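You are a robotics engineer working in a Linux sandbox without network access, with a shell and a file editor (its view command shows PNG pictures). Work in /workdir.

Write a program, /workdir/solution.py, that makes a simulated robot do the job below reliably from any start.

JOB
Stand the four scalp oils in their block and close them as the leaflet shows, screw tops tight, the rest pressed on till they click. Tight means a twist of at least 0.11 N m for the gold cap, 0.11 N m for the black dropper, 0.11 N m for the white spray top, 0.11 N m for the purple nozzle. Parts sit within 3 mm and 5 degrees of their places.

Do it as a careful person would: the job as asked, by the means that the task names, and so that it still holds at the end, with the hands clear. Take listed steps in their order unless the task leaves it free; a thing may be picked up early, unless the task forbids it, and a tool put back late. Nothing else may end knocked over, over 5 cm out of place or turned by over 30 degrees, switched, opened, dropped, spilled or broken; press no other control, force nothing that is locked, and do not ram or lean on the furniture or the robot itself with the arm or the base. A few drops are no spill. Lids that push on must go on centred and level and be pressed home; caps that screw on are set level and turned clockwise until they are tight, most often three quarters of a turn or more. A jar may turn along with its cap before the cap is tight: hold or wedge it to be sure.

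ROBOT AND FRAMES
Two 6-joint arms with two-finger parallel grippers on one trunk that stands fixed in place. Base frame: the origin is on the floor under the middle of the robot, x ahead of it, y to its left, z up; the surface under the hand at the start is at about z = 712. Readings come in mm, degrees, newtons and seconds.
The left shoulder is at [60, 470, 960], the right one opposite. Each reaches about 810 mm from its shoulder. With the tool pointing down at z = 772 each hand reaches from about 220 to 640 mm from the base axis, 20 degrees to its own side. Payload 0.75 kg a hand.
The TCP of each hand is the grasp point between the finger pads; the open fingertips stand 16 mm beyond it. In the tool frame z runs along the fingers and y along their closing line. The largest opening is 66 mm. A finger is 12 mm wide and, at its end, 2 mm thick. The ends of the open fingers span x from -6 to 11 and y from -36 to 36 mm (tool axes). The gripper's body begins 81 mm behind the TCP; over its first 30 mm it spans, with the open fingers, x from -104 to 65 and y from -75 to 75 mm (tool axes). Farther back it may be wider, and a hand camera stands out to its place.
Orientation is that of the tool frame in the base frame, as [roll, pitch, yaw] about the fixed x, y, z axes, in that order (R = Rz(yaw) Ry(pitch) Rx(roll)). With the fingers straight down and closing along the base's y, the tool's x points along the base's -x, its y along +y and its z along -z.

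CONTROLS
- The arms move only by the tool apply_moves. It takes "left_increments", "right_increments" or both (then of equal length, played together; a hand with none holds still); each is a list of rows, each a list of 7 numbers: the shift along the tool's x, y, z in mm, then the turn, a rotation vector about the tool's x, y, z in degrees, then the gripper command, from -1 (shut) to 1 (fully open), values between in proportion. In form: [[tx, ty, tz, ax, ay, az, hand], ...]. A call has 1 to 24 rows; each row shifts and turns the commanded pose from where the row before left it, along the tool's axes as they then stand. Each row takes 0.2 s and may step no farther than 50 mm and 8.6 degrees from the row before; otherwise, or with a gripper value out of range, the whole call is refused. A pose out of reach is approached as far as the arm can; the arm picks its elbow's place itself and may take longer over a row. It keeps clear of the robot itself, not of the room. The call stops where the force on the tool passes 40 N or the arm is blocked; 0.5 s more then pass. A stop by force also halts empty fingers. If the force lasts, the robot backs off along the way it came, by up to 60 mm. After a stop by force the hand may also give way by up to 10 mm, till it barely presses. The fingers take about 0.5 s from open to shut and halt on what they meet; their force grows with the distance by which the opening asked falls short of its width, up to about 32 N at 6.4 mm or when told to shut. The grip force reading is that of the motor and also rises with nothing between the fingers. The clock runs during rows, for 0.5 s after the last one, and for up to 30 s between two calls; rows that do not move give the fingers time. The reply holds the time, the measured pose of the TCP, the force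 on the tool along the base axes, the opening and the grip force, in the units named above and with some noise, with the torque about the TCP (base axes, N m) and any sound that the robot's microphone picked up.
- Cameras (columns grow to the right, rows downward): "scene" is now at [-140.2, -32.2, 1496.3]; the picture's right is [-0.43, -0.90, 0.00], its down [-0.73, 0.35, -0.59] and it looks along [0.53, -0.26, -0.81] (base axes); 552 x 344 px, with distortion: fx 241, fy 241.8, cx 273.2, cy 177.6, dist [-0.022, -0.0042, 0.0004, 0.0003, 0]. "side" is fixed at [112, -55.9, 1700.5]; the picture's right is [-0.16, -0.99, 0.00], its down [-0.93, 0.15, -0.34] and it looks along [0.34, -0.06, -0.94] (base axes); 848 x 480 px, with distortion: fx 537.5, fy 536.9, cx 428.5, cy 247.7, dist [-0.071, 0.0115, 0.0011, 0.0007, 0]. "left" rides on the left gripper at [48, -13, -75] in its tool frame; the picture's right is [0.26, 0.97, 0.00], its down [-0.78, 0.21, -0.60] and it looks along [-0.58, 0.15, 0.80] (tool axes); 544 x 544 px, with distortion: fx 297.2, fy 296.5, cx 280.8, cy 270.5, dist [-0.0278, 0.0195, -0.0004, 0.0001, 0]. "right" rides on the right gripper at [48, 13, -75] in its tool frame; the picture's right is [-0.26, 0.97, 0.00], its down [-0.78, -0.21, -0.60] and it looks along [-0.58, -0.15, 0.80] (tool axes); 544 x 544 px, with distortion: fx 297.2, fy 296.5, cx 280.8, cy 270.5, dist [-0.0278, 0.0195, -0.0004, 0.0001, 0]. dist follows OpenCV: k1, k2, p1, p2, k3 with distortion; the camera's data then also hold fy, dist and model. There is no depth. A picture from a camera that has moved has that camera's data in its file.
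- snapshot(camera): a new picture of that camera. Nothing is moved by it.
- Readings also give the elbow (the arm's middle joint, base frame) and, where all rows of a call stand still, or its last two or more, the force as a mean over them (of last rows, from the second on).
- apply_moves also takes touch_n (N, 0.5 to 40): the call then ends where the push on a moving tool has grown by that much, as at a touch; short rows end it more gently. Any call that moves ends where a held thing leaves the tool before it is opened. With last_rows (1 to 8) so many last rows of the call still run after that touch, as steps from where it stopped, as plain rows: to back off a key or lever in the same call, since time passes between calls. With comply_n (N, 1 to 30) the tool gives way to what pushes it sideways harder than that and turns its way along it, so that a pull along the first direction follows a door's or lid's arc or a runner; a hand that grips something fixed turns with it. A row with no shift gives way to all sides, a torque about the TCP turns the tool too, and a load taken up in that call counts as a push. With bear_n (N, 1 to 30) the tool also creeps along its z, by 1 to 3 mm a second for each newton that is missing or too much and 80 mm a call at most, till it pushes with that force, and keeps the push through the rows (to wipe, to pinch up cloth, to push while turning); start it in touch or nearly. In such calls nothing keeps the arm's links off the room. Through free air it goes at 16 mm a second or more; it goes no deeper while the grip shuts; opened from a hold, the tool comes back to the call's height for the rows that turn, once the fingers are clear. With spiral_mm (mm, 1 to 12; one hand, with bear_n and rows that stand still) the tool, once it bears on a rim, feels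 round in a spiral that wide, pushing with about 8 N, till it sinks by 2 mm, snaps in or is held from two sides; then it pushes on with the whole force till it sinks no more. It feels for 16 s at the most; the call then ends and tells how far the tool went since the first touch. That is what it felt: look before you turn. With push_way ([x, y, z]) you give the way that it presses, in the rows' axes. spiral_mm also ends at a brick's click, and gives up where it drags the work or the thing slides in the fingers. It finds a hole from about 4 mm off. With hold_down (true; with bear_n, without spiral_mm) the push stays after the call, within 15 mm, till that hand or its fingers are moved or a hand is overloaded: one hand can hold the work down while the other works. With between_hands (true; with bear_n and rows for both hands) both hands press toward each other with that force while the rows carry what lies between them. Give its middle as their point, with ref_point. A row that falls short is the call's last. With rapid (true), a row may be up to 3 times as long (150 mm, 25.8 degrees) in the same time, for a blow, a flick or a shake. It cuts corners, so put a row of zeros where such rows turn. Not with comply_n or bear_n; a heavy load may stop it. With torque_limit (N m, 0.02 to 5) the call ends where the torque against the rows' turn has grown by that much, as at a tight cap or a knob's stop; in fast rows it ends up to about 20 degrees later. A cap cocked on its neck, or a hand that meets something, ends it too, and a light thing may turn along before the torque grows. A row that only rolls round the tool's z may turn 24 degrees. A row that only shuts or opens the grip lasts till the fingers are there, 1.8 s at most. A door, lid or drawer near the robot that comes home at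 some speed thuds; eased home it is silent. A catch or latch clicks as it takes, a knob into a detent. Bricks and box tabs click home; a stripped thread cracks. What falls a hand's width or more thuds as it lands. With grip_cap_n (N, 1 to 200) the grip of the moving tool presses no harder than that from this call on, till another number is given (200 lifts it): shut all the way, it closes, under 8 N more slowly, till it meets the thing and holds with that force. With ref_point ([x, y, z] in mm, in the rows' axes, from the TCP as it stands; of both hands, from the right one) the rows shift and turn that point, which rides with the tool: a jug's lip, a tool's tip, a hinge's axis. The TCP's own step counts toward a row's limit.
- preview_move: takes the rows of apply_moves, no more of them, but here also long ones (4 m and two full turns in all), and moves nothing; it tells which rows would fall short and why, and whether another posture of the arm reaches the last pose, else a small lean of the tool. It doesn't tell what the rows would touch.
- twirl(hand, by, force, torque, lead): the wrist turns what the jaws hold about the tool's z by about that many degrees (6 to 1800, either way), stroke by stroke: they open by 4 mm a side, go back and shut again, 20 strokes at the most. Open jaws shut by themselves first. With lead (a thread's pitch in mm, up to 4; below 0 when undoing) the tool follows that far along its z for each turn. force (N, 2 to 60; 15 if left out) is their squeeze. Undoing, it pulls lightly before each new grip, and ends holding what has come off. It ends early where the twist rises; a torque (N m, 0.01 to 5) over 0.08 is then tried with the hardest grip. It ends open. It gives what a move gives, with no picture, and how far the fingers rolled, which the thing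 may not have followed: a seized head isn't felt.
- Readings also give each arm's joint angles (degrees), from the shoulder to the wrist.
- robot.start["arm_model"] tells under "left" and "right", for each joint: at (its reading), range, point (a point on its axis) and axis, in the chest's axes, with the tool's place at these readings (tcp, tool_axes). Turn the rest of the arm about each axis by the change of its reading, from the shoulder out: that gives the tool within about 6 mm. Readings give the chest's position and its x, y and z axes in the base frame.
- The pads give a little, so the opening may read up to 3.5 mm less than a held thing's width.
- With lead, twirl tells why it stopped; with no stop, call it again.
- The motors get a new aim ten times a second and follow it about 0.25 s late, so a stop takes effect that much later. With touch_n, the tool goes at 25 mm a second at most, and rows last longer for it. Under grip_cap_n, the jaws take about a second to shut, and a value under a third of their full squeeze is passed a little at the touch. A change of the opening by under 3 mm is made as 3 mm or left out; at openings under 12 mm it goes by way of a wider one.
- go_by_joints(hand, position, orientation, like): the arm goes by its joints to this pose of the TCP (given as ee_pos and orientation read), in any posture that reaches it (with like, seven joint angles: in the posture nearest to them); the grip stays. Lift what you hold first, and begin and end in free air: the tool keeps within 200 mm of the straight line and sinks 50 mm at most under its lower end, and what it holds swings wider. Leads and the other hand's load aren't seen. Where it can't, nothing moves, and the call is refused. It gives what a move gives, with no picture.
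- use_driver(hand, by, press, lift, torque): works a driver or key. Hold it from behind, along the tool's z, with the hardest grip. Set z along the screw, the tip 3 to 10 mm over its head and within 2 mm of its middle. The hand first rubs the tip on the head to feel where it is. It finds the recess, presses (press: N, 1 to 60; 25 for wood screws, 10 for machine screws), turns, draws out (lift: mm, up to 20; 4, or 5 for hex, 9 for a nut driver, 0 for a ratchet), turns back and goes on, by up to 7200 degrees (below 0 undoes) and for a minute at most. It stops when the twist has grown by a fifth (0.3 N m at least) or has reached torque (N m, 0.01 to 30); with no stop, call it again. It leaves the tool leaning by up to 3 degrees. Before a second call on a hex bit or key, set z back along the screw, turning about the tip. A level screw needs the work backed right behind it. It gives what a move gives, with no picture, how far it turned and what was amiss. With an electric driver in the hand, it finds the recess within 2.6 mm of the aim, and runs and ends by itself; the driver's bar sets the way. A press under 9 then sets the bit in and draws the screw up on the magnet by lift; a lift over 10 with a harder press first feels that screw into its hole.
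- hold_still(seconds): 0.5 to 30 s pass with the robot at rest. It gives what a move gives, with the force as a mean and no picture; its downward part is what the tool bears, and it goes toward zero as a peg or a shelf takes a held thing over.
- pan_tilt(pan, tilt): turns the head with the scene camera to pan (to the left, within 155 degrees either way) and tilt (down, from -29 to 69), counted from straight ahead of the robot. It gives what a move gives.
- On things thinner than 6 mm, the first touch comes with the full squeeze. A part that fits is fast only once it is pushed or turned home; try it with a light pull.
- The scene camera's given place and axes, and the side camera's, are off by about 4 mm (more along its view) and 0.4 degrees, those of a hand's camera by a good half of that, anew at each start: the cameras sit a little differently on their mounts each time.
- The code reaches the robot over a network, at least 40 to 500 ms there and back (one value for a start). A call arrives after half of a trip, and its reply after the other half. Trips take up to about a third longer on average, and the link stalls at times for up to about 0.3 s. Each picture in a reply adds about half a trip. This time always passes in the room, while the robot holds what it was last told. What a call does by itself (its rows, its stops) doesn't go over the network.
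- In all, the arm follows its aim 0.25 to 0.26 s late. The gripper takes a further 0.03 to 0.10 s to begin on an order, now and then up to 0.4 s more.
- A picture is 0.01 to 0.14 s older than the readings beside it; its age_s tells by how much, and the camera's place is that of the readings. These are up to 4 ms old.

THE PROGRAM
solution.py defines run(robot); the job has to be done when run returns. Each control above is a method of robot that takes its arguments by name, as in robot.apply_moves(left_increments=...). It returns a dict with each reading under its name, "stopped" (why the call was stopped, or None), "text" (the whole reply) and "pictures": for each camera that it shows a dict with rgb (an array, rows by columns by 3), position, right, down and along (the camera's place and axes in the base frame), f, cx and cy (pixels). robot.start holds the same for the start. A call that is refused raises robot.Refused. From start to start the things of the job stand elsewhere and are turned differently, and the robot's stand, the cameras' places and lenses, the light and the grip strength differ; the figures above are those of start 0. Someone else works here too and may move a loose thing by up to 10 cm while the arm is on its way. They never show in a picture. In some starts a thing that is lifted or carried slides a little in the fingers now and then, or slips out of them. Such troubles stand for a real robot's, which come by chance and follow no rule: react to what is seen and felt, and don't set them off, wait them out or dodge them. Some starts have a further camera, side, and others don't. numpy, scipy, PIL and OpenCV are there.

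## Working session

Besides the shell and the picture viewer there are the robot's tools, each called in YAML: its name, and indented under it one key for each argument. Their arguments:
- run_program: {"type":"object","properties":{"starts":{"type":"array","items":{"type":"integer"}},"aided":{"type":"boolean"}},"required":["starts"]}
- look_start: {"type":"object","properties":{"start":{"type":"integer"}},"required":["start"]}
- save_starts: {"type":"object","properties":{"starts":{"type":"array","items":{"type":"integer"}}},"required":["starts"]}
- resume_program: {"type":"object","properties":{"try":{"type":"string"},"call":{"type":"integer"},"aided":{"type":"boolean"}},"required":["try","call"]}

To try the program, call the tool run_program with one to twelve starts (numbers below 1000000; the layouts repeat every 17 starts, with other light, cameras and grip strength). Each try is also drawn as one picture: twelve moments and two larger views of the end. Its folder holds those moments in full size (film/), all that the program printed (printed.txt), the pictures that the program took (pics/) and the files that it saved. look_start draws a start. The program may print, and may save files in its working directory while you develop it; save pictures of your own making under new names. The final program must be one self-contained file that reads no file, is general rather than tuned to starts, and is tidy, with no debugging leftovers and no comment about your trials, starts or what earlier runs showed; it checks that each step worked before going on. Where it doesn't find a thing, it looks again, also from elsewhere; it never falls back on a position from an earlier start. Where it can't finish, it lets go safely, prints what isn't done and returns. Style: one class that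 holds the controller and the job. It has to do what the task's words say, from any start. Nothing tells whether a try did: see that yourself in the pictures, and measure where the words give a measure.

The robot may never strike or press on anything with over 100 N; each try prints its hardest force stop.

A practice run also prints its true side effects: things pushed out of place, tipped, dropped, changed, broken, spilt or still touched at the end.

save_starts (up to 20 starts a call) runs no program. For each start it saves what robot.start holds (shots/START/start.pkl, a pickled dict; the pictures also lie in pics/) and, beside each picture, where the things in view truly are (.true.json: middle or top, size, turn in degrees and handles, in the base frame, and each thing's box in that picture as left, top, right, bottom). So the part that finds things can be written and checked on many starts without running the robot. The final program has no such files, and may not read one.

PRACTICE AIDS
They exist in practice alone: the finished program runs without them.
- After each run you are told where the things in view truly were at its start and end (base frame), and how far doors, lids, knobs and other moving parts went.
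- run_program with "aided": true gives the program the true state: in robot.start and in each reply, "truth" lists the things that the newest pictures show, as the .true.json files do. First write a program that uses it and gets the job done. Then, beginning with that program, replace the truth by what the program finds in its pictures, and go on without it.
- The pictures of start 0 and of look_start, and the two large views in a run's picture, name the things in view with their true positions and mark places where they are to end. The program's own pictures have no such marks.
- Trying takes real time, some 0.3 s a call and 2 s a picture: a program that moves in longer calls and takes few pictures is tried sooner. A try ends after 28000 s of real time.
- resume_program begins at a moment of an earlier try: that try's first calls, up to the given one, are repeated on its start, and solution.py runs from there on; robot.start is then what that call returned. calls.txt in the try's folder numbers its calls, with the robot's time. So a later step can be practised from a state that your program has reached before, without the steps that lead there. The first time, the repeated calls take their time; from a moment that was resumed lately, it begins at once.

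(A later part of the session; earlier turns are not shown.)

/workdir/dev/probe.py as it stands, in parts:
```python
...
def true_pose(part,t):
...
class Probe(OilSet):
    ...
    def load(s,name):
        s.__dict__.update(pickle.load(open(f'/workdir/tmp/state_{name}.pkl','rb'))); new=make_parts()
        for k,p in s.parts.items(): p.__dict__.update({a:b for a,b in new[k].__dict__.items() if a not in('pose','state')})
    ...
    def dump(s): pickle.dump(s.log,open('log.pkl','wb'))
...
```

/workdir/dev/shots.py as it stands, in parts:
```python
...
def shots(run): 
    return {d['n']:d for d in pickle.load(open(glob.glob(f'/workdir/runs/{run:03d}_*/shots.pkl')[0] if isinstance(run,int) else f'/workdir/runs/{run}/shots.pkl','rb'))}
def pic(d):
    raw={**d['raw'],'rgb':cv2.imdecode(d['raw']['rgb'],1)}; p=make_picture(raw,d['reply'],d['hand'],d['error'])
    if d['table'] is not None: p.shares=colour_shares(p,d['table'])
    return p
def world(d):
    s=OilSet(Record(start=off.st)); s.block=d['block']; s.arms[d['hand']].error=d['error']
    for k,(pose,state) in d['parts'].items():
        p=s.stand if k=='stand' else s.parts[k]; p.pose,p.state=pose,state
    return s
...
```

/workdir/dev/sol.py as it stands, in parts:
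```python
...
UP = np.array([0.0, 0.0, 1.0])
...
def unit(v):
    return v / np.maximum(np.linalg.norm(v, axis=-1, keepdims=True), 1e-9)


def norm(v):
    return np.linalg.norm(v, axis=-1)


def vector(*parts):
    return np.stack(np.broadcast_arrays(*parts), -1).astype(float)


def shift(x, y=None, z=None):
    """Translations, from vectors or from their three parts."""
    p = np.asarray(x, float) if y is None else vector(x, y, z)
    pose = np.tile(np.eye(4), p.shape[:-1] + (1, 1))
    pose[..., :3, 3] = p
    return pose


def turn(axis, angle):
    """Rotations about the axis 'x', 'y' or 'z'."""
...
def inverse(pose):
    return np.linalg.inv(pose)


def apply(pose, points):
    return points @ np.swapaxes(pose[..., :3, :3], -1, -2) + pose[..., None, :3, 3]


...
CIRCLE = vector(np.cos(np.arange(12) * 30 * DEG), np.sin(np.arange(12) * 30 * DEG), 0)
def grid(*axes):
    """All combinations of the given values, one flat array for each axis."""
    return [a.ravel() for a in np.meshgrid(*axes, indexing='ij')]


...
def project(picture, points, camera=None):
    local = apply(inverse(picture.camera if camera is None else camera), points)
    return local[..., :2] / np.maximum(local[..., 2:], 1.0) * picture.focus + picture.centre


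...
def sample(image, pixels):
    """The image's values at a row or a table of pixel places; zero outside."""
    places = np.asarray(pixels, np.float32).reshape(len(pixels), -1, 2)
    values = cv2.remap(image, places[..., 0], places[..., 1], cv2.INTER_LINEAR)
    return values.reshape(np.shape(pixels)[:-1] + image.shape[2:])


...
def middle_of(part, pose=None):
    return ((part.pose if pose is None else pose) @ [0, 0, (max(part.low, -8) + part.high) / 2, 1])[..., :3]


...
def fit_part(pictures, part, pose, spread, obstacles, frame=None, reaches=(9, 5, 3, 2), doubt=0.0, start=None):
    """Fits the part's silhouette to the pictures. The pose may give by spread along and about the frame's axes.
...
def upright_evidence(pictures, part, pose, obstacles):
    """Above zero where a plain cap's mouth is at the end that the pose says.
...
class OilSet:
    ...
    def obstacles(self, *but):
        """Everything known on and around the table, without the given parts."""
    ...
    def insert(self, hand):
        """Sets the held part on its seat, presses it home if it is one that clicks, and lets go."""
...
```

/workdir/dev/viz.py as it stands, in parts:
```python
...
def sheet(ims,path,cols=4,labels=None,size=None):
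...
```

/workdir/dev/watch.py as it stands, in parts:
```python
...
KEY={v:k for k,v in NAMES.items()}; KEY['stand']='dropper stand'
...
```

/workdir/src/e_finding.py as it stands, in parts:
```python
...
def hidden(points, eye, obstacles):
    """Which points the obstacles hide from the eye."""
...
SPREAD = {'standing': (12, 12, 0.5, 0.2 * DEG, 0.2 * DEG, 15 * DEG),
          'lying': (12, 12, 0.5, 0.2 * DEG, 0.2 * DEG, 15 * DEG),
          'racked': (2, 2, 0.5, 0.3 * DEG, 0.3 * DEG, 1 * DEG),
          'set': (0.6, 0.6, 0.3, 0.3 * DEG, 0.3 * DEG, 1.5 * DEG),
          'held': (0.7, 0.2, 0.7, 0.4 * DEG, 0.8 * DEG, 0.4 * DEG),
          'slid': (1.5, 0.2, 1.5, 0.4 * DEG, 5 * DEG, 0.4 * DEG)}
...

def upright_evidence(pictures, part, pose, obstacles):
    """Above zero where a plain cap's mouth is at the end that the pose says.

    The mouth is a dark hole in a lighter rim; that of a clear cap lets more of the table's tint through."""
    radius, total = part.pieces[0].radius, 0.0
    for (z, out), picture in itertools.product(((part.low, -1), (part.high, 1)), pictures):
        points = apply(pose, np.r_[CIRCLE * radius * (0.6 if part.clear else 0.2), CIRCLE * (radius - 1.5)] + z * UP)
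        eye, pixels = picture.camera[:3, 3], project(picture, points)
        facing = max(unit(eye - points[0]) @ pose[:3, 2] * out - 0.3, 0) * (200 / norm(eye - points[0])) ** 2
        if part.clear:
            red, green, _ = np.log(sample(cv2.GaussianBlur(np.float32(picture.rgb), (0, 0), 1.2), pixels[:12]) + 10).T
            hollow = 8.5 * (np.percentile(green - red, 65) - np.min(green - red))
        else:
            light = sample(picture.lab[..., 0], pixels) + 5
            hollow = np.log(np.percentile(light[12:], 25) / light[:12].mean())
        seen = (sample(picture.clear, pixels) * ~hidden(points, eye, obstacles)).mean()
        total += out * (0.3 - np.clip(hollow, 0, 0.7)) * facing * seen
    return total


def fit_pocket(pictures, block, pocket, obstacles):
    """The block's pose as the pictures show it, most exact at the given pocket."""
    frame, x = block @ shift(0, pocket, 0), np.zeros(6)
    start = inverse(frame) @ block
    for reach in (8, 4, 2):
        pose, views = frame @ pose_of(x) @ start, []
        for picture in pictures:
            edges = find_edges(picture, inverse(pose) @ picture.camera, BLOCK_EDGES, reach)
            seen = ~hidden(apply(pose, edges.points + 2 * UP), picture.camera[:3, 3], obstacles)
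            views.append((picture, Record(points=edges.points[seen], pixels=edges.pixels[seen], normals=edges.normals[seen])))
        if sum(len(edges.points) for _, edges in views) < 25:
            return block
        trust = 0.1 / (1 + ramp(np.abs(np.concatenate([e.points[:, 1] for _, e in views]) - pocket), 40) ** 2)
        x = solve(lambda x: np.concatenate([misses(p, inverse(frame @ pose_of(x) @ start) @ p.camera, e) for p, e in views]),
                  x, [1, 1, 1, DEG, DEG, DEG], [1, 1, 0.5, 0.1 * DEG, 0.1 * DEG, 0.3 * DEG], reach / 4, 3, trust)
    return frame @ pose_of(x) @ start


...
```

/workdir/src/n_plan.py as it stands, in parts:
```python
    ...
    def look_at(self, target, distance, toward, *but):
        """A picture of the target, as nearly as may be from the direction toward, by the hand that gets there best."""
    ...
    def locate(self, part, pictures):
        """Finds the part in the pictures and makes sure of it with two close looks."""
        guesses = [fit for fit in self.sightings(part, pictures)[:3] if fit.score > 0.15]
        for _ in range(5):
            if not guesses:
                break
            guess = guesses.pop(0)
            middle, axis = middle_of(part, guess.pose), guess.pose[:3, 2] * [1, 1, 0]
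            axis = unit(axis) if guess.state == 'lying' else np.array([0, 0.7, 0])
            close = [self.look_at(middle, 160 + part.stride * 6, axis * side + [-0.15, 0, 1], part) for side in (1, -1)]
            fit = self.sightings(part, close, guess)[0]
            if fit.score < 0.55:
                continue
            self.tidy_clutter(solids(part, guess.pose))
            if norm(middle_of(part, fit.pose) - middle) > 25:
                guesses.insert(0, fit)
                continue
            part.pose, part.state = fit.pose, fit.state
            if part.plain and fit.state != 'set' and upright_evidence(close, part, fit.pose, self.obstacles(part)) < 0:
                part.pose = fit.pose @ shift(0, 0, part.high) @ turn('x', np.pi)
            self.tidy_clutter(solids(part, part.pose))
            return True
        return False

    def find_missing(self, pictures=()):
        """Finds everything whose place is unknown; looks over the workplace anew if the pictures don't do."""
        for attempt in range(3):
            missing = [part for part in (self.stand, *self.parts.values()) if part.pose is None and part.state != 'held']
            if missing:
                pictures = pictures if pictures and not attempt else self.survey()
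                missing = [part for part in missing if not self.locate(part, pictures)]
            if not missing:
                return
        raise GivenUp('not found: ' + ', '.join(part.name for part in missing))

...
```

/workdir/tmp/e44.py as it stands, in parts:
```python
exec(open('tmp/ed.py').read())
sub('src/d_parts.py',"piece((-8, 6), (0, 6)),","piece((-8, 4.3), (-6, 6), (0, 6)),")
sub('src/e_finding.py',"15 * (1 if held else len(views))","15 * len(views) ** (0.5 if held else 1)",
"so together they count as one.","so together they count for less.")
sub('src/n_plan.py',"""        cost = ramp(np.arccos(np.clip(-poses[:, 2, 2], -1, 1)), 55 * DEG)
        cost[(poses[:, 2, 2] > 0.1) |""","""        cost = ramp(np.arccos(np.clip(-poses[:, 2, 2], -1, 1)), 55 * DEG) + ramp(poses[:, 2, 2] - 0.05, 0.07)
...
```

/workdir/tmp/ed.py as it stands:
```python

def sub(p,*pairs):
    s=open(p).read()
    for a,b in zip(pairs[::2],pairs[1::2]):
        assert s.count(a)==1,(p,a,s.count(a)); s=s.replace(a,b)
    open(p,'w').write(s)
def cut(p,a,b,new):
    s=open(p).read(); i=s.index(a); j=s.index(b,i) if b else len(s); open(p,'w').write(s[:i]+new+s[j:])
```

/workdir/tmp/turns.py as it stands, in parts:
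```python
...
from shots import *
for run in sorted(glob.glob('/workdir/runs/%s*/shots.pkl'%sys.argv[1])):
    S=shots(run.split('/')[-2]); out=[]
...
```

```bash
cd /workdir && cat > tmp/crop.py <<'E'
import sys; sys.path.insert(0,'/workdir/dev')
from shots import *
run,key=sys.argv[1:3]; S=shots(run); ims=[]; lab=[]
for n in map(int,sys.argv[3:]):
    n=min(S,key=lambda m:abs(m-n)); d=S[n]; p=pic(d); s=world(d); part=s.parts[key]
    t=d['seen'].get(KEY[key]); 
    W=d['block']@inverse(shift(*d['seen']['marble bottle block']['centre'][:2],746)) if 'marble bottle block' in d['seen'] else np.eye(4)
    c=apply(W,np.array([t['centre']])) if t else middle_of(part)[None]
    u,v=project(p,c)[0]; r=int(300*26/norm(c[0]-p.camera[:3,3]))
    im=cv2.getRectSubPix(p.rgb,(2*r,2*r),(float(u),float(v))); ims.append(cv2.resize(im,(400,400),interpolation=cv2.INTER_CUBIC)); lab.append('%d %s'%(n,d['stage']))
viz.sheet(ims,'/workdir/tmp/a.png',4,lab,size=380)
E
python3 tmp/crop.py 031_start59 tip 157 160 471 473 930 932 934 939
```

```text
(no output)
```

View /workdir/tmp/a.png

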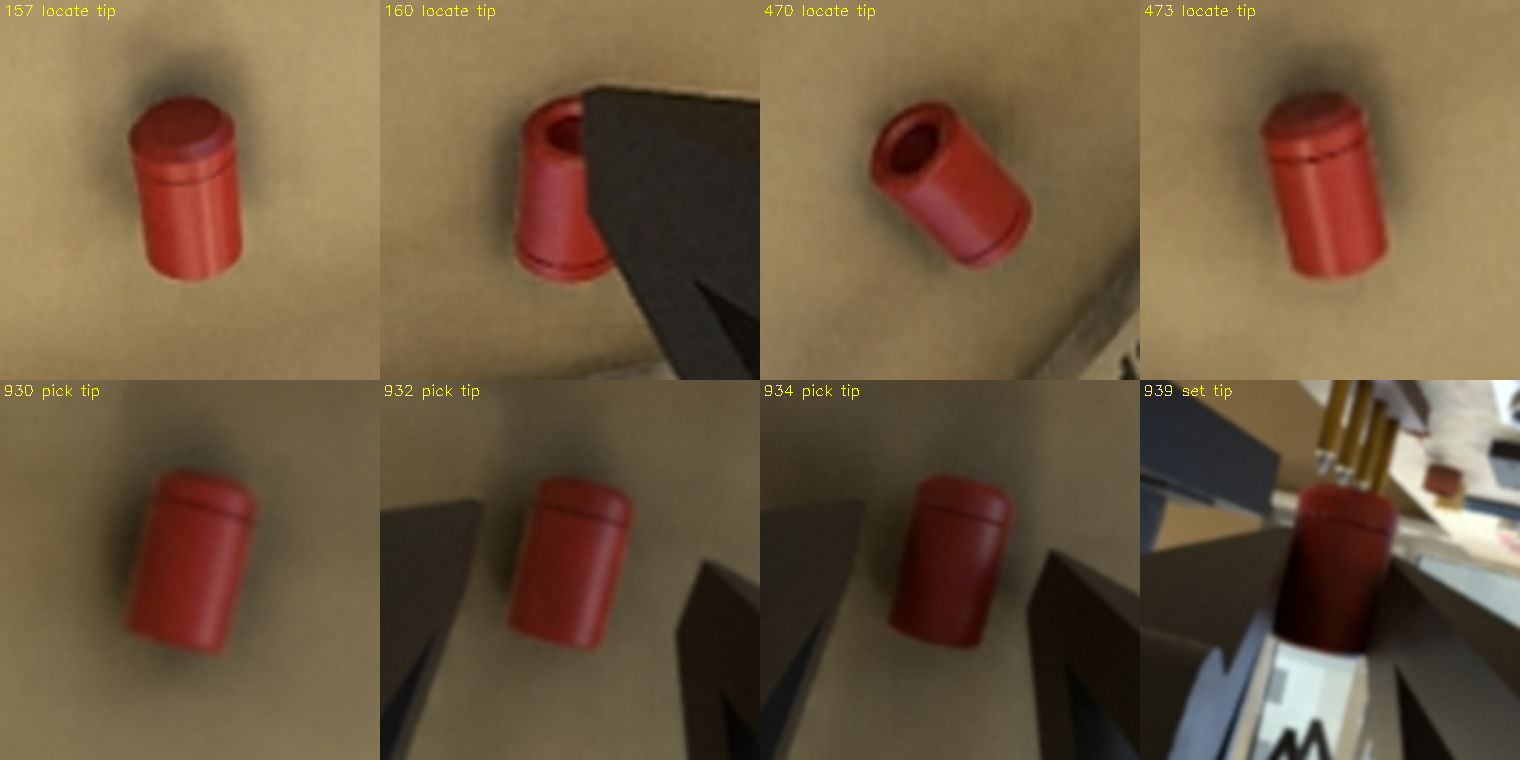

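```bash
cd /workdir && cat > tmp/ev.py <<'E'
import sys; sys.path.insert(0,'/workdir/dev')
from shots import *
S=shots('031_start59'); ds=[S[470],S[473]]; P=[pic(d) for d in ds]; s=world(ds[-1]); part=s.parts['tip']
pose=S[930]['parts']['tip'][0]; print(pose.round(2))
obs=s.obstacles(part)
for T in (pose,pose@shift(0,0,part.high)@turn('x',np.pi)):
  print('ev',upright_evidence(P,part,T,obs))
  radius=part.pieces[0].radius
  for (z,out),picture in itertools.product(((part.low,-1),(part.high,1)),P):
    points = apply(T, np.r_[CIRCLE * radius * (0.2), CIRCLE * (radius - 1.5)] + z * UP)
    eye, pixels = picture.camera[:3, 3], project(picture, points)
    facing = max(unit(eye - points[0]) @ T[:3, 2] * out - 0.3, 0) * (200 / norm(eye - points[0])) ** 2
    light = sample(picture.lab[..., 0], pixels) + 5
    print(z,out,round(facing,2),light.round(),np.log(np.percentile(light[12:], 25) / light[:12].mean()))
E
python3 tmp/ev.py
```

```text
[[  0.    -0.11  -0.99 371.85]
 [ -0.    -0.99   0.11  12.17]
 [ -1.     0.    -0.   718.44]
 [  0.     0.     0.     1.  ]]
ev 0.04406084341701894
0.0 -1 0.0 [38. 39. 41. 41. 40. 38. 37. 36. 36. 36. 37. 37. 38. 44. 39. 35. 34. 42. 36. 32. 31. 33. 34. 36.] -0.12541425
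0.0 -1 0.02 [22. 22. 23. 23. 24. 25. 24. 24. 24. 24. 23. 22. 22. 22. 28. 30. 30. 32. 31. 28. 26. 27. 24. 22.] 0.015542802
20.8 1 0.44 [25. 23. 18. 15. 14. 14. 15. 14. 13. 15. 20. 24. 31. 35. 31. 25. 22. 14. 15. 17. 23. 24. 28. 33.] 0.18615624
20.8 1 0.0 [45. 46. 46. 47. 46. 45. 45. 47. 49. 50. 49. 47. 46. 48. 42. 45. 53. 53. 54. 53. 45. 37. 38. 49.] -0.048133798
ev -0.04406084341701894
0.0 -1 0.44 [25. 24. 20. 15. 13. 14. 15. 14. 14. 15. 18. 23. 31. 33. 28. 24. 23. 17. 15. 14. 22. 25. 31. 35.] 0.18615624
0.0 -1 0.0 [45. 47. 49. 50. 49. 47. 45. 45. 46. 47. 46. 46. 46. 49. 38. 37. 45. 53. 54. 53. 53. 45. 42. 48.] -0.048133798
20.8 1 0.0 [38. 37. 37. 36. 36. 36. 37. 38. 40. 41. 41. 39. 38. 36. 34. 33. 31. 32. 36. 42. 34. 35. 39. 44.] -0.12541425
20.8 1 0.02 [22. 22. 23. 24. 24. 24. 24. 25. 24. 23. 23. 22. 22. 22. 24. 27. 26. 28. 31. 32. 30. 30. 28. 22.] 0.015542802
```

```bash
cd /workdir && ls runs/*/shots.pkl | tr '\n' ' ' | sed 's/runs\///g; s/\/shots.pkl//g'; echo; grep -a -h "located \(tip\|gold\|cover\)" runs/02[5-9]*/log.txt runs/031*/log.txt | awk '{print $3,$4}' | sort | uniq -c; cat dev/probe.py | head -40
```

```text
022_start5 023_start5 024_start5 025_start5 026_start5 027_start34 027_start41 027_start43 028_start35 028_start36 028_start37 028_start38 028_start40 028_start44 028_start45 028_start46 031_start49 031_start50 031_start51 031_start52 031_start55 031_start56 031_start57 031_start59 031_start60 
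      1 cover None
      1 cover lying
     23 cover standing
     24 gold lying
      3 tip None
     26 tip lying
from dv import *
NAMES={'brown square bottle':'brown','blue square bottle':'blue','green square bottle':'green','pink square bottle':'pink','roller ball plug':'plug','gold cap':'gold','black dropper':'dropper','white spray top':'spray','clear spray cover':'cover','purple nozzle':'nozzle','red tip cap':'tip'}
def true_pose(part,t):
    y=np.radians(t['yaw'])
    if t['tilt']>30: R=turn('z',y-np.pi/2)@turn('y',np.radians(t['tilt'])); state='lying'
    else: R=turn('z',y); state='standing'
    T=shift(t['centre'])@R@shift(0,0,-(part.low+part.high)/2)
    if state=='lying' and t['centre'][2]<740: T[2,3]=TABLE+part.lying[0]
    elif state=='standing' and abs(T[2,3]+part.low-TABLE)<2: T[2,3]=TABLE-part.low
    elif abs(T[2,3]-792)<1.5 and part.period!=90: T[2,3]=792; state='racked'
    return T,state
def set_truth(s,tr,W=np.eye(4)):
    for n,k in NAMES.items():
        if n in tr: T,s.parts[k].state=true_pose(s.parts[k],tr[n]); s.parts[k].pose=W@T
    if 'dropper stand' in tr:
        t=tr['dropper stand']; T=W@shift(t['centre'])@turn('z',np.radians(t['yaw'])); s.fixtures['stand']=box(T,(170,44,80)); s.fixtures['foot']=box(T@shift(0,0,-37),(170,80,6))
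    if 'leaflet' in tr:
        t=tr['leaflet']; T=W@shift(t['centre'])@turn('z',np.radians(t['yaw']+90))
        for i in range(5): s.fixtures['leaflet%d'%i]=box(T@shift(-96+i*30+50,0,-133+i*53+26),(100,420,53))
    s.fixtures['kit']=box(s.block@shift(0,-775,15),(600,600,100))
def layout(n):
    m=17+n%17
    return pickle.load(open(glob.glob(f'/workdir/runs/01[12]_start{m}/tr.pkl')[0],'rb'))
class Probe(OilSet):
    tag=''
    def __init__(s,robot): super().__init__(robot); s.log=[]; s.tr={}
    def snapshot(s,hand,tag=None):
        r=s.robot.snapshot(camera=hand); raw=r['pictures'][hand]
        s.log.append(dict(hand=hand,raw=dict(raw),reply={k:v for k,v in s.reply.items() if k not in('pictures','truth','arm_model','text')},truth=r.get('truth'),tag=tag or s.tag,load={h:a.load and (a.load.part.name,a.load.pose) for h,a in s.arms.items()},error={h:a.error.copy() for h,a in s.arms.items()},block=s.block))
        s.seen={t['name']:t for t in r.get('truth') or []}; s.tr.update(s.seen)
        return make_picture(raw,s.reply,hand,s.arms[hand].error)
    def W(s): return s.block@inverse(shift(*s.tr['marble bottle block']['centre'][:2],746))
    def truth(s,key,hand=None):
        n=[n for n,k in NAMES.items() if k==key][0]
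        for cam in ([hand] if hand else [])+['scene']:
            if cam=='scene': s.seen={t['name']:t for t in s.robot.snapshot(camera=cam)['truth']}
            else: s.snapshot(cam,key)
            if n in s.seen: t=s.seen[n]; return dict(centre=t['centre'],yaw=t['yaw'],tilt=t['tilt'],z=t['foot_top_z'])
    def refresh(s,part,hand):
        key=[k for k,p in s.parts.items() if p is part][0]; t=s.truth(key,hand)
```

```bash
cd /workdir && cat > tmp/ends_data.py <<'E'
import sys; sys.path.insert(0,'/workdir/dev')
from shots import *
D=[]
for f in sorted(glob.glob('runs/*/shots.pkl')):
    run=f.split('/')[1]; S=shots(run)
    for n,d in S.items():
        if d['block'] is None or d['table'] is None or 'marble bottle block' not in d['seen']: continue
        for key in ('tip','gold','cover'):
            t=d['seen'].get(KEY[key])
            if not t or not (d['stage'].endswith(key) and d['stage'].split()[0] in('locate','pick')) or t['centre'][2]>735: continue
            s=world(d); part=s.parts[key]
            W=d['block']@inverse(shift(*d['seen']['marble bottle block']['centre'][:2],746))
            T,state=true_pose(part,t)
            D.append((run,key,state,W@T,t['tilt'],d))
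print(len(D)); import collections; print(collections.Counter((x[1],x[2],x[5]['stage'].split()[0]) for x in D))
pickle.dump(D,open('tmp/ends.pkl','wb'))
E
python3 tmp/ends_data.py
```

```text
325
Counter({('gold', 'lying', 'pick'): 83, ('tip', 'lying', 'pick'): 58, ('cover', 'standing', 'pick'): 57, ('gold', 'lying', 'locate'): 42, ('tip', 'lying', 'locate'): 40, ('cover', 'standing', 'locate'): 31, ('cover', 'lying', 'pick'): 13, ('cover', 'lying', 'locate'): 1})
```

```bash
cd /workdir && cat > tmp/ends_view.py <<'E'
import sys; sys.path.insert(0,'/workdir/dev')
from shots import *
D=pickle.load(open('tmp/ends.pkl','rb')); key=sys.argv[1]; ims=[];lab=[]
for run,k,state,T,tilt,d in D:
    if k!=key or not d['stage'].startswith('locate'): continue
    p=pic(d); s=world(d); part=s.parts[k]; c=middle_of(part,T)[None]
    u,v=project(p,c)[0]; r=int(300*part.high*0.9/norm(c[0]-p.camera[:3,3]))
    im=cv2.getRectSubPix(p.rgb,(2*r,2*r),(float(u),float(v))); ims.append(cv2.resize(im,(190,190),interpolation=cv2.INTER_CUBIC)); lab.append('%s %d %.2f'%(run[-2:],d['n'],unit(p.camera[:3,3]-c[0])@T[:3,2]))
viz.sheet(ims,'/workdir/tmp/a.png',8,lab,size=190)
E
python3 tmp/ends_view.py tip; cp tmp/a.png tmp/b.png; python3 tmp/ends_view.py gold
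```

```text
(no output)
```

View /workdir/tmp/b.png

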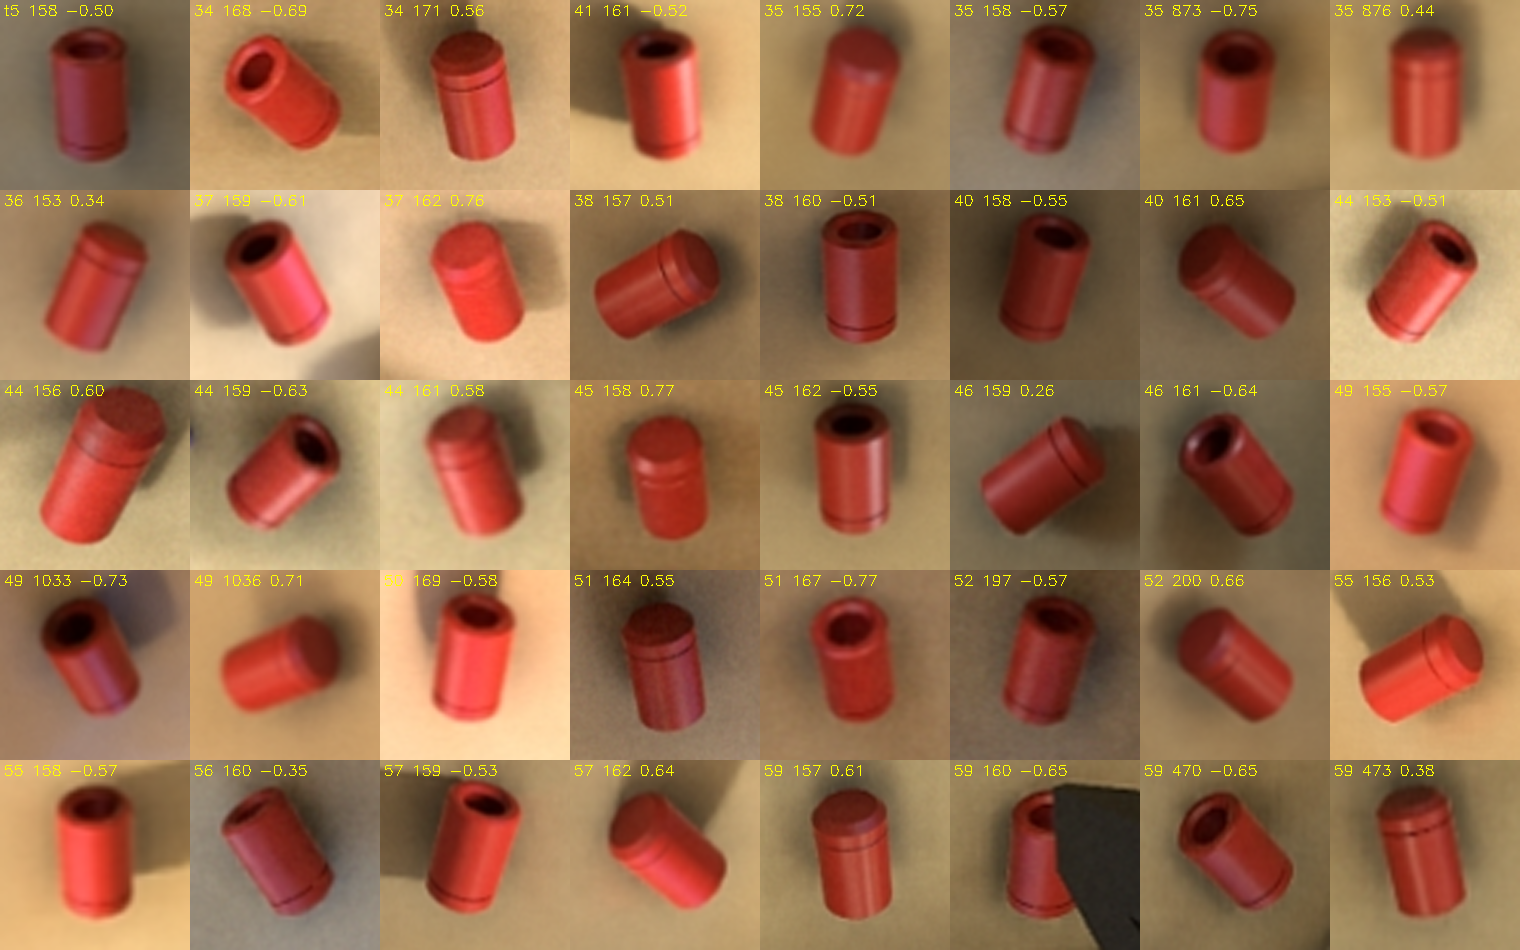

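View /workdir/tmp/a.png

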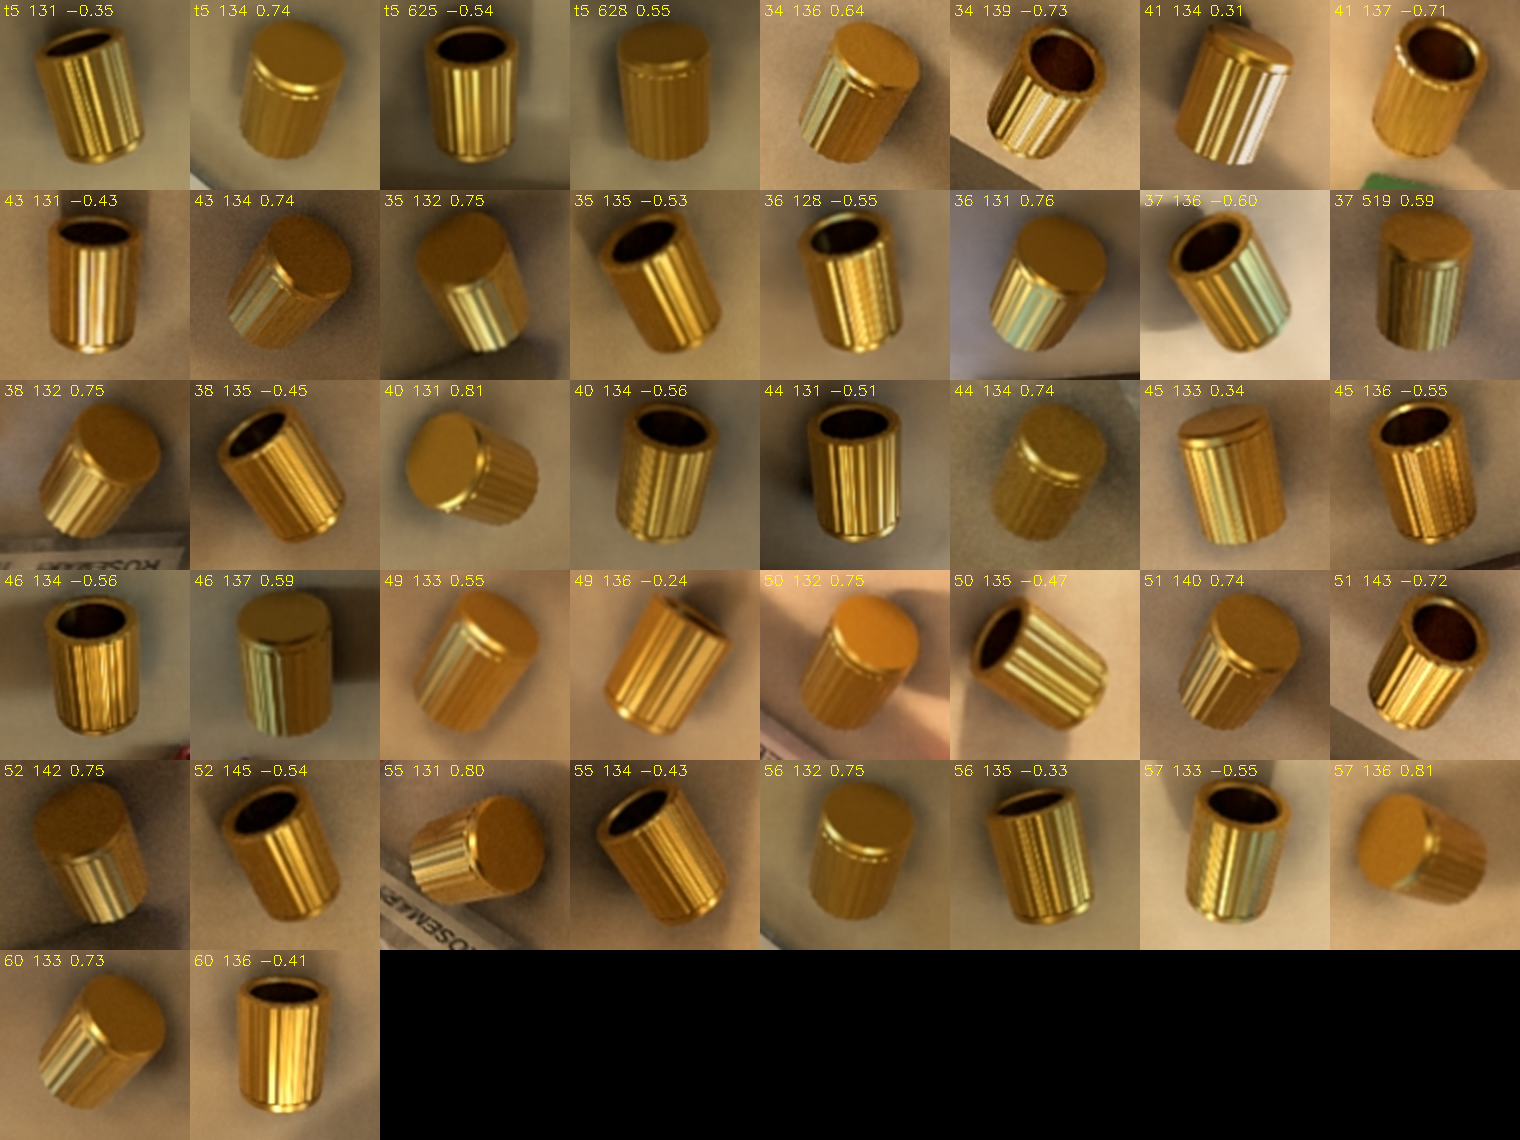

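```bash
cd /workdir && cat > tmp/ends_eval.py <<'E'
import sys; sys.path.insert(0,'/workdir/dev')
from shots import *
D=pickle.load(open('tmp/ends.pkl','rb')); R={}
def hollow(picture,part,pose,z):
    radius=part.pieces[0].radius
    points = apply(pose, np.r_[CIRCLE * radius * 0.25, CIRCLE * (radius - 1.4)] + z * UP)
    pixels=project(picture,points); scale=picture.focus[0]/norm(picture.camera[:3,3]-points[0])
    off=vector(*grid(*[np.arange(-1.5,1.6,.5)]*2))*scale
    light=sample(np.float32(picture.rgb[...,0]),pixels+off[:,None])+10
    return np.log(np.percentile(light[:,12:],20,axis=1)/light[:,:12].mean(1)).max()
for run,k,state,T,tilt,d in D:
    if k=='cover': continue
    p=pic(d); s=world(d); part=s.parts[k]; obs=s.obstacles(part)
    c=unit(p.camera[:3,3]-middle_of(part,T))@T[:3,2]
    if abs(c)<.25: continue
    h=[]
    for flip in (0,1):
        P=T@shift(0,0,part.high)@turn('x',np.pi) if flip else T
        f=fit_part([p],part,P,SPREAD[state],obs)
        z=part.high if (c>0)!=flip else 0
        h.append(hollow(p,part,f.pose,z))
    R.setdefault((k,c>0),[]).append((abs(c),*h,run[-2:],d['n']))
for k,v in R.items():
    print(k,' '.join('%.2f:%.2f/%.2f'%x[:3]+('(%s %d)'%x[3:] if (max(x[1:3])>.12 if k[1] else min(x[1:3])<.25) else '') for x in sorted(v)))
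E
python3 tmp/ends_eval.py
```

```text
('gold', np.False_) 0.28:1.20/1.19 0.30:1.22/1.24 0.33:1.33/1.32 0.35:1.43/1.42 0.39:1.21/1.17 0.41:1.53/1.45 0.41:1.28/1.29 0.43:1.45/1.46 0.43:1.71/1.70 0.44:0.94/0.93 0.45:1.41/1.41 0.46:1.28/1.29 0.47:1.44/1.44 0.49:1.29/1.27 0.51:1.66/1.63 0.53:1.70/1.70 0.54:1.50/1.42 0.54:1.76/1.68 0.55:1.65/1.60 0.55:1.55/1.56 0.55:1.35/1.32 0.56:1.62/1.43 0.56:1.49/1.41 0.60:1.51/1.49 0.71:0.97/0.97 0.72:0.95/0.93 0.73:0.82/0.82
('gold', np.True_) 0.26:0.10/0.03 0.26:0.06/-0.01 0.26:0.03/-0.13 0.26:0.02/-0.01 0.26:0.03/0.04 0.26:0.04/0.01 0.27:0.13/-0.02(57 416) 0.27:0.18/0.04(45 457) 0.27:0.00/-0.03 0.28:0.04/0.03 0.29:0.06/-0.03 0.29:0.06/0.01 0.30:0.08/0.06 0.30:0.02/-0.03 0.31:0.00/0.00 0.31:-0.24/-0.22 0.32:0.05/0.02 0.34:0.05/-0.03 0.34:0.02/0.01 0.38:-0.03/-0.05 0.38:0.03/-0.02 0.39:-0.02/-0.03 0.40:-0.01/-0.05 0.42:0.04/0.03 0.45:-0.05/-0.05 0.47:-0.04/-0.04 0.48:-0.05/-0.04 0.49:0.00/-0.01 0.55:0.01/-0.02 0.55:-0.05/-0.05 0.55:-0.07/-0.03 0.59:-0.05/-0.06 0.59:-0.13/-0.13 0.60:-0.08/-0.05 0.63:-0.08/-0.06 0.64:-0.05/-0.05 0.66:-0.02/0.02 0.68:-0.07/-0.05 0.70:0.03/0.04 0.72:-0.06/-0.03 0.73:-0.08/-0.04 0.74:-0.06/-0.04 0.74:-0.08/-0.03 0.74:-0.07/-0.03 0.74:-0.05/-0.02 0.75:-0.06/-0.03 0.75:-0.05/-0.03 0.75:-0.05/-0.03 0.75:-0.06/-0.03 0.75:-0.10/-0.10 0.76:-0.09/-0.06 0.78:-0.05/-0.05 0.80:0.04/0.03 0.80:-0.09/-0.05 0.81:-0.05/-0.02 0.81:-0.13/-0.13 0.81:-0.14/-0.13
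('tip', np.False_) 0.35:0.35/0.31 0.38:0.00/0.00(35 813) 0.50:0.42/0.43 0.51:0.54/0.53 0.51:1.08/1.05 0.52:0.95/0.93 0.53:1.22/1.08 0.55:0.80/0.77 0.55:0.98/0.97 0.57:0.37/0.36 0.57:0.40/0.40 0.57:0.48/0.48 0.57:0.46/0.47 0.58:0.56/0.55 0.61:1.01/1.01 0.63:1.10/1.06 0.64:1.12/0.94 0.65:-0.14/-0.13(59 160) 0.65:0.50/0.51 0.69:0.70/0.68 0.70:0.58/0.49 0.73:1.03/1.03 0.75:0.57/0.57 0.77:0.66/0.65 0.79:0.71/0.62
('tip', np.True_) 0.26:0.05/0.03 0.30:0.08/0.08 0.31:0.11/0.11 0.32:0.01/0.01 0.33:0.02/-0.03 0.34:0.09/0.09 0.38:-0.02/-0.03 0.38:0.14/0.13(59 473) 0.39:0.07/0.04 0.39:0.02/0.00 0.39:0.02/0.01 0.40:0.10/0.08 0.40:-0.02/-0.03 0.42:0.02/0.01 0.42:0.01/-0.08 0.43:0.06/0.05 0.44:0.18/0.16(35 876) 0.46:0.00/-0.01 0.47:-0.01/0.00 0.47:0.00/-0.02 0.48:-0.02/-0.06 0.48:-0.01/0.01 0.51:0.00/0.00 0.51:0.03/-0.01 0.51:-0.01/-0.08 0.53:0.11/0.03 0.53:0.07/0.01 0.55:-0.07/-0.07 0.55:-0.03/-0.05 0.55:-0.04/-0.04 0.55:0.14/-0.01(51 164) 0.56:0.14/0.04(34 171) 0.58:0.16/0.15(44 161) 0.59:-0.00/-0.06 0.59:-0.02/-0.03 0.59:0.04/-0.01 0.60:0.06/-0.02 0.60:-0.03/-0.03 0.61:0.11/0.03 0.62:0.05/-0.01 0.64:0.10/0.03 0.65:-0.05/-0.05 0.65:0.12/0.10(40 161) 0.66:0.00/-0.02 0.68:-0.04/-0.05 0.69:0.03/-0.02 0.70:-0.02/-0.03 0.71:0.12/-0.03 0.72:-0.06/-0.08 0.76:-0.01/-0.05 0.77:-0.09/-0.07 0.79:-0.13/-0.13 0.79:-0.03/-0.03
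```

```bash
cd /workdir && cat > tmp/e1.py <<'E'
exec(open('tmp/ed.py').read())
cut('src/e_finding.py','def upright_evidence','def fit_pocket','''def upright_evidence(picture, part, pose, obstacles):
    """From -1 to 1: how surely the picture shows that a plain cap's mouth is at the end that the pose says.

    The mouth is a dark hole in a lighter rim; that of a clear cap lets more of the table's tint through."""
    radius, eye = part.pieces[0].radius, picture.camera[:3, 3]
    facing = unit(eye - middle_of(part, pose)) @ pose[:3, 2]
    rings = np.r_[CIRCLE * radius * (0.6 if part.clear else 0.25), CIRCLE * (radius - 1.4)]
    points = apply(pose, rings + UP * (part.high if facing > 0 else part.low))
    pixels, distance = project(picture, points), norm(eye - points[0])
    if sample(picture.clear, pixels).min() < 0.5 or hidden(points, eye, obstacles).any():
        return 0.0
    if part.clear:
        red, green, _ = np.log(sample(cv2.GaussianBlur(np.float32(picture.rgb), (0, 0), 1.2), pixels[:12]) + 10).T
        hollow = 7 * (np.percentile(green - red, 65) - np.min(green - red))
    else:
        nudges = vector(*grid(*[np.arange(-1.5, 1.6, 0.5)] * 2)) * picture.focus / distance
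        red = sample(np.float32(picture.rgb[..., 0]), pixels + nudges[:, None]) + 10
        hollow = np.log(np.percentile(red[:, 12:], 20, axis=1) / red[:, :12].mean(1)).max()
    return np.sign(facing) * np.clip((0.25 - hollow) / 0.15, -1, 1) * np.clip(abs(facing) * 4 - 1.2, 0, 1)


''')
sub('src/n_plan.py','''            if part.plain and fit.state != 'set' and upright_evidence(close, part, fit.pose, self.obstacles(part)) < 0:
                part.pose = fit.pose @ shift(0, 0, part.high) @ turn('x', np.pi)
''','''            if part.plain and fit.state != 'set':
                self.tell_ends(part, close)
''','''    def find_missing(''','''    def tell_ends(self, part, pictures):
        """Finds out which end of a plain cap is open, with more looks at its ends if need be."""
        obstacles, axis = self.obstacles(part), part.pose[:3, 2]
        ways = [axis * side + UP * rise for rise in (0.6, 1) for side in (1, -1)]
        if part.state == 'standing':
            ways = [(-0.3, 0, 1), (0.3, 0, 1), (0, 0.3, 1)]
        evidence = sum(upright_evidence(picture, part, part.pose, obstacles) for picture in pictures)
        while abs(evidence) < 0.95 and ways:
            picture = self.look_at(middle_of(part), 150, ways.pop(0), part)
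            pose = fit_part([picture], part, part.pose, SPREAD[part.state], obstacles).pose
            evidence += upright_evidence(picture, part, pose, obstacles)
        if evidence < 0:
            turned = part.pose @ shift(0, 0, part.high) @ turn('x', np.pi)
            part.pose = fit_part(pictures, part, turned, SPREAD[part.state], obstacles).pose

    def find_missing(''')
E
python3 tmp/e1.py && python3 dev/build.py && cat > tmp/ends_eval.py <<'E'
import sys; sys.path.insert(0,'/workdir/dev')
from shots import *
D=pickle.load(open('tmp/ends.pkl','rb')); R={}
for run,k,state,T,tilt,d in D:
    p=pic(d); s=world(d); part=s.parts[k]; obs=s.obstacles(part)
    if tilt>150: print('inverted',run)
    h=[]
    for flip in (0,1):
        P=T@shift(0,0,part.high)@turn('x',np.pi) if flip else T
        f=fit_part([p],part,P,SPREAD[state],obs)
        h.append(upright_evidence(p,part,f.pose,obs)*(1-2*flip))
    R.setdefault((k,state,d['stage'].split()[0]),[]).append(round(float(min(h)),1))
for k,v in R.items(): print(k,sorted(v))
E
python3 tmp/ends_eval.py
```

```text
inverted 027_start43
inverted 027_start43
inverted 027_start43
inverted 027_start43
inverted 027_start43
inverted 027_start43
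inverted 027_start43
inverted 027_start43
inverted 027_start43
inverted 027_start43
inverted 027_start43
inverted 027_start43
('gold', 'lying', 'locate') [0.0, 0.1, 0.1, 0.2, 0.2, 0.4, 0.5, 0.5, 0.6, 0.6, 0.8, 0.9, 0.9, 1.0, 1.0, 1.0, 1.0, 1.0, 1.0, 1.0, 1.0, 1.0, 1.0, 1.0, 1.0, 1.0, 1.0, 1.0, 1.0, 1.0, 1.0, 1.0, 1.0, 1.0, 1.0, 1.0, 1.0, 1.0, 1.0, 1.0, 1.0, 1.0]
('cover', 'standing', 'locate') [-1.0, 0.0, 0.0, 0.2, 0.5, 0.5, 0.6, 0.6, 0.7, 0.8, 0.9, 0.9, 0.9, 1.0, 1.0, 1.0, 1.0, 1.0, 1.0, 1.0, 1.0, 1.0, 1.0, 1.0, 1.0, 1.0, 1.0, 1.0, 1.0, 1.0, 1.0]
('tip', 'lying', 'locate') [0.0, 0.0, 0.1, 0.2, 0.2, 0.3, 0.6, 0.7, 0.7, 0.8, 0.8, 0.8, 0.8, 0.9, 0.9, 0.9, 0.9, 0.9, 0.9, 0.9, 1.0, 1.0, 1.0, 1.0, 1.0, 1.0, 1.0, 1.0, 1.0, 1.0, 1.0, 1.0, 1.0, 1.0, 1.0, 1.0, 1.0, 1.0, 1.0, 1.0]
('gold', 'lying', 'pick') [0.0, 0.0, 0.0, -0.0, 0.0, -0.0, 0.0, 0.0, 0.0, 0.0, 0.0, 0.0, 0.0, -0.0, 0.0, 0.0, 0.0, 0.0, 0.0, 0.0, 0.0, 0.0, 0.0, 0.0, 0.0, 0.0, 0.0, -0.0, 0.0, 0.0, 0.0, 0.0, 0.0, 0.0, 0.0, 0.0, 0.0, 0.0, 0.0, 0.0, 0.0, -0.0, 0.0, 0.0, 0.0, 0.0, 0.0, 0.0, 0.0, 0.0, 0.0, 0.0, 0.0, 0.0, 0.0, 0.0, 0.0, 0.0, 0.1, 0.1, 0.3, 0.3, 0.3, 0.4, 0.4, 0.4, 0.4, 0.5, 0.5, 0.6, 0.7, 0.7, 0.7, 0.7, 1.0, 1.0, 1.0, 1.0, 1.0, 1.0, 1.0, 1.0, 1.0]
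('cover', 'standing', 'pick') [-0.5, -0.5, -0.2, 0.0, 0.0, 0.1, 0.1, 0.2, 0.2, 0.2, 0.2, 0.2, 0.3, 0.5, 0.5, 0.6, 0.6, 0.6, 0.6, 0.7, 0.7, 0.7, 0.8, 0.8, 0.8, 0.8, 0.9, 0.9, 0.9, 0.9, 0.9, 0.9, 1.0, 1.0, 1.0, 1.0, 1.0, 1.0, 1.0, 1.0, 1.0, 1.0, 1.0, 1.0, 1.0, 1.0, 1.0, 1.0, 1.0, 1.0, 1.0, 1.0, 1.0, 1.0, 1.0, 1.0, 1.0]
('tip', 'lying', 'pick') [0.0, 0.0, 0.0, 0.0, 0.0, 0.0, -0.0, -0.0, -0.0, 0.0, 0.0, 0.0, 0.0, 0.0, 0.0, 0.0, -0.0, -0.0, 0.0, 0.0, 0.0, 0.0, 0.1, 0.1, 0.1, 0.3, 0.3, 0.4, 0.4, 0.4, 0.4, 0.5, 0.5, 0.5, 0.6, 0.7, 0.7, 0.7, 0.7, 0.8, 0.8, 0.9, 0.9, 0.9, 1.0, 1.0, 1.0, 1.0, 1.0, 1.0, 1.0, 1.0, 1.0, 1.0, 1.0, 1.0, 1.0, 1.0]
('cover', 'lying', 'pick') [-0.2, 0.0, 0.0, 0.5, 1.0, 1.0, 1.0, 1.0, 1.0, 1.0, 1.0, 1.0, 1.0]
('cover', 'lying', 'locate') [-0.0]
```

```bash
cd /workdir && cat > tmp/ends_view.py <<'E'
import sys; sys.path.insert(0,'/workdir/dev')
from shots import *
D=pickle.load(open('tmp/ends.pkl','rb')); key=sys.argv[1]; ims=[];lab=[]
for run,k,state,T,tilt,d in D:
    if k!=key: continue
    p=pic(d); s=world(d); part=s.parts[k]; obs=s.obstacles(part)
    if tilt>150: state='standing'; T=shift(T[0,3],T[1,3],TABLE+part.high)@turn('x',np.pi)
    f=fit_part([p],part,T,SPREAD[state],obs); e=upright_evidence(p,part,f.pose,obs)
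    if not (d['stage'].startswith('locate') or e<0 or (tilt>150 and d['n']%3==0)): continue
    c=middle_of(part,T)[None]
    u,v=project(p,c)[0]; r=int(300*part.high*0.9/norm(c[0]-p.camera[:3,3]))
    im=cv2.getRectSubPix(p.rgb,(2*r,2*r),(float(u),float(v))); ims.append(cv2.resize(im,(190,190),interpolation=cv2.INTER_CUBIC)); lab.append('%s %d %.2f e%.1f'%(run[-2:],d['n'],unit(p.camera[:3,3]-c[0])@T[:3,2],e))
viz.sheet(ims,'/workdir/tmp/a.png',8,lab,size=190)
E
python3 tmp/ends_view.py cover
```

```text
(no output)
```

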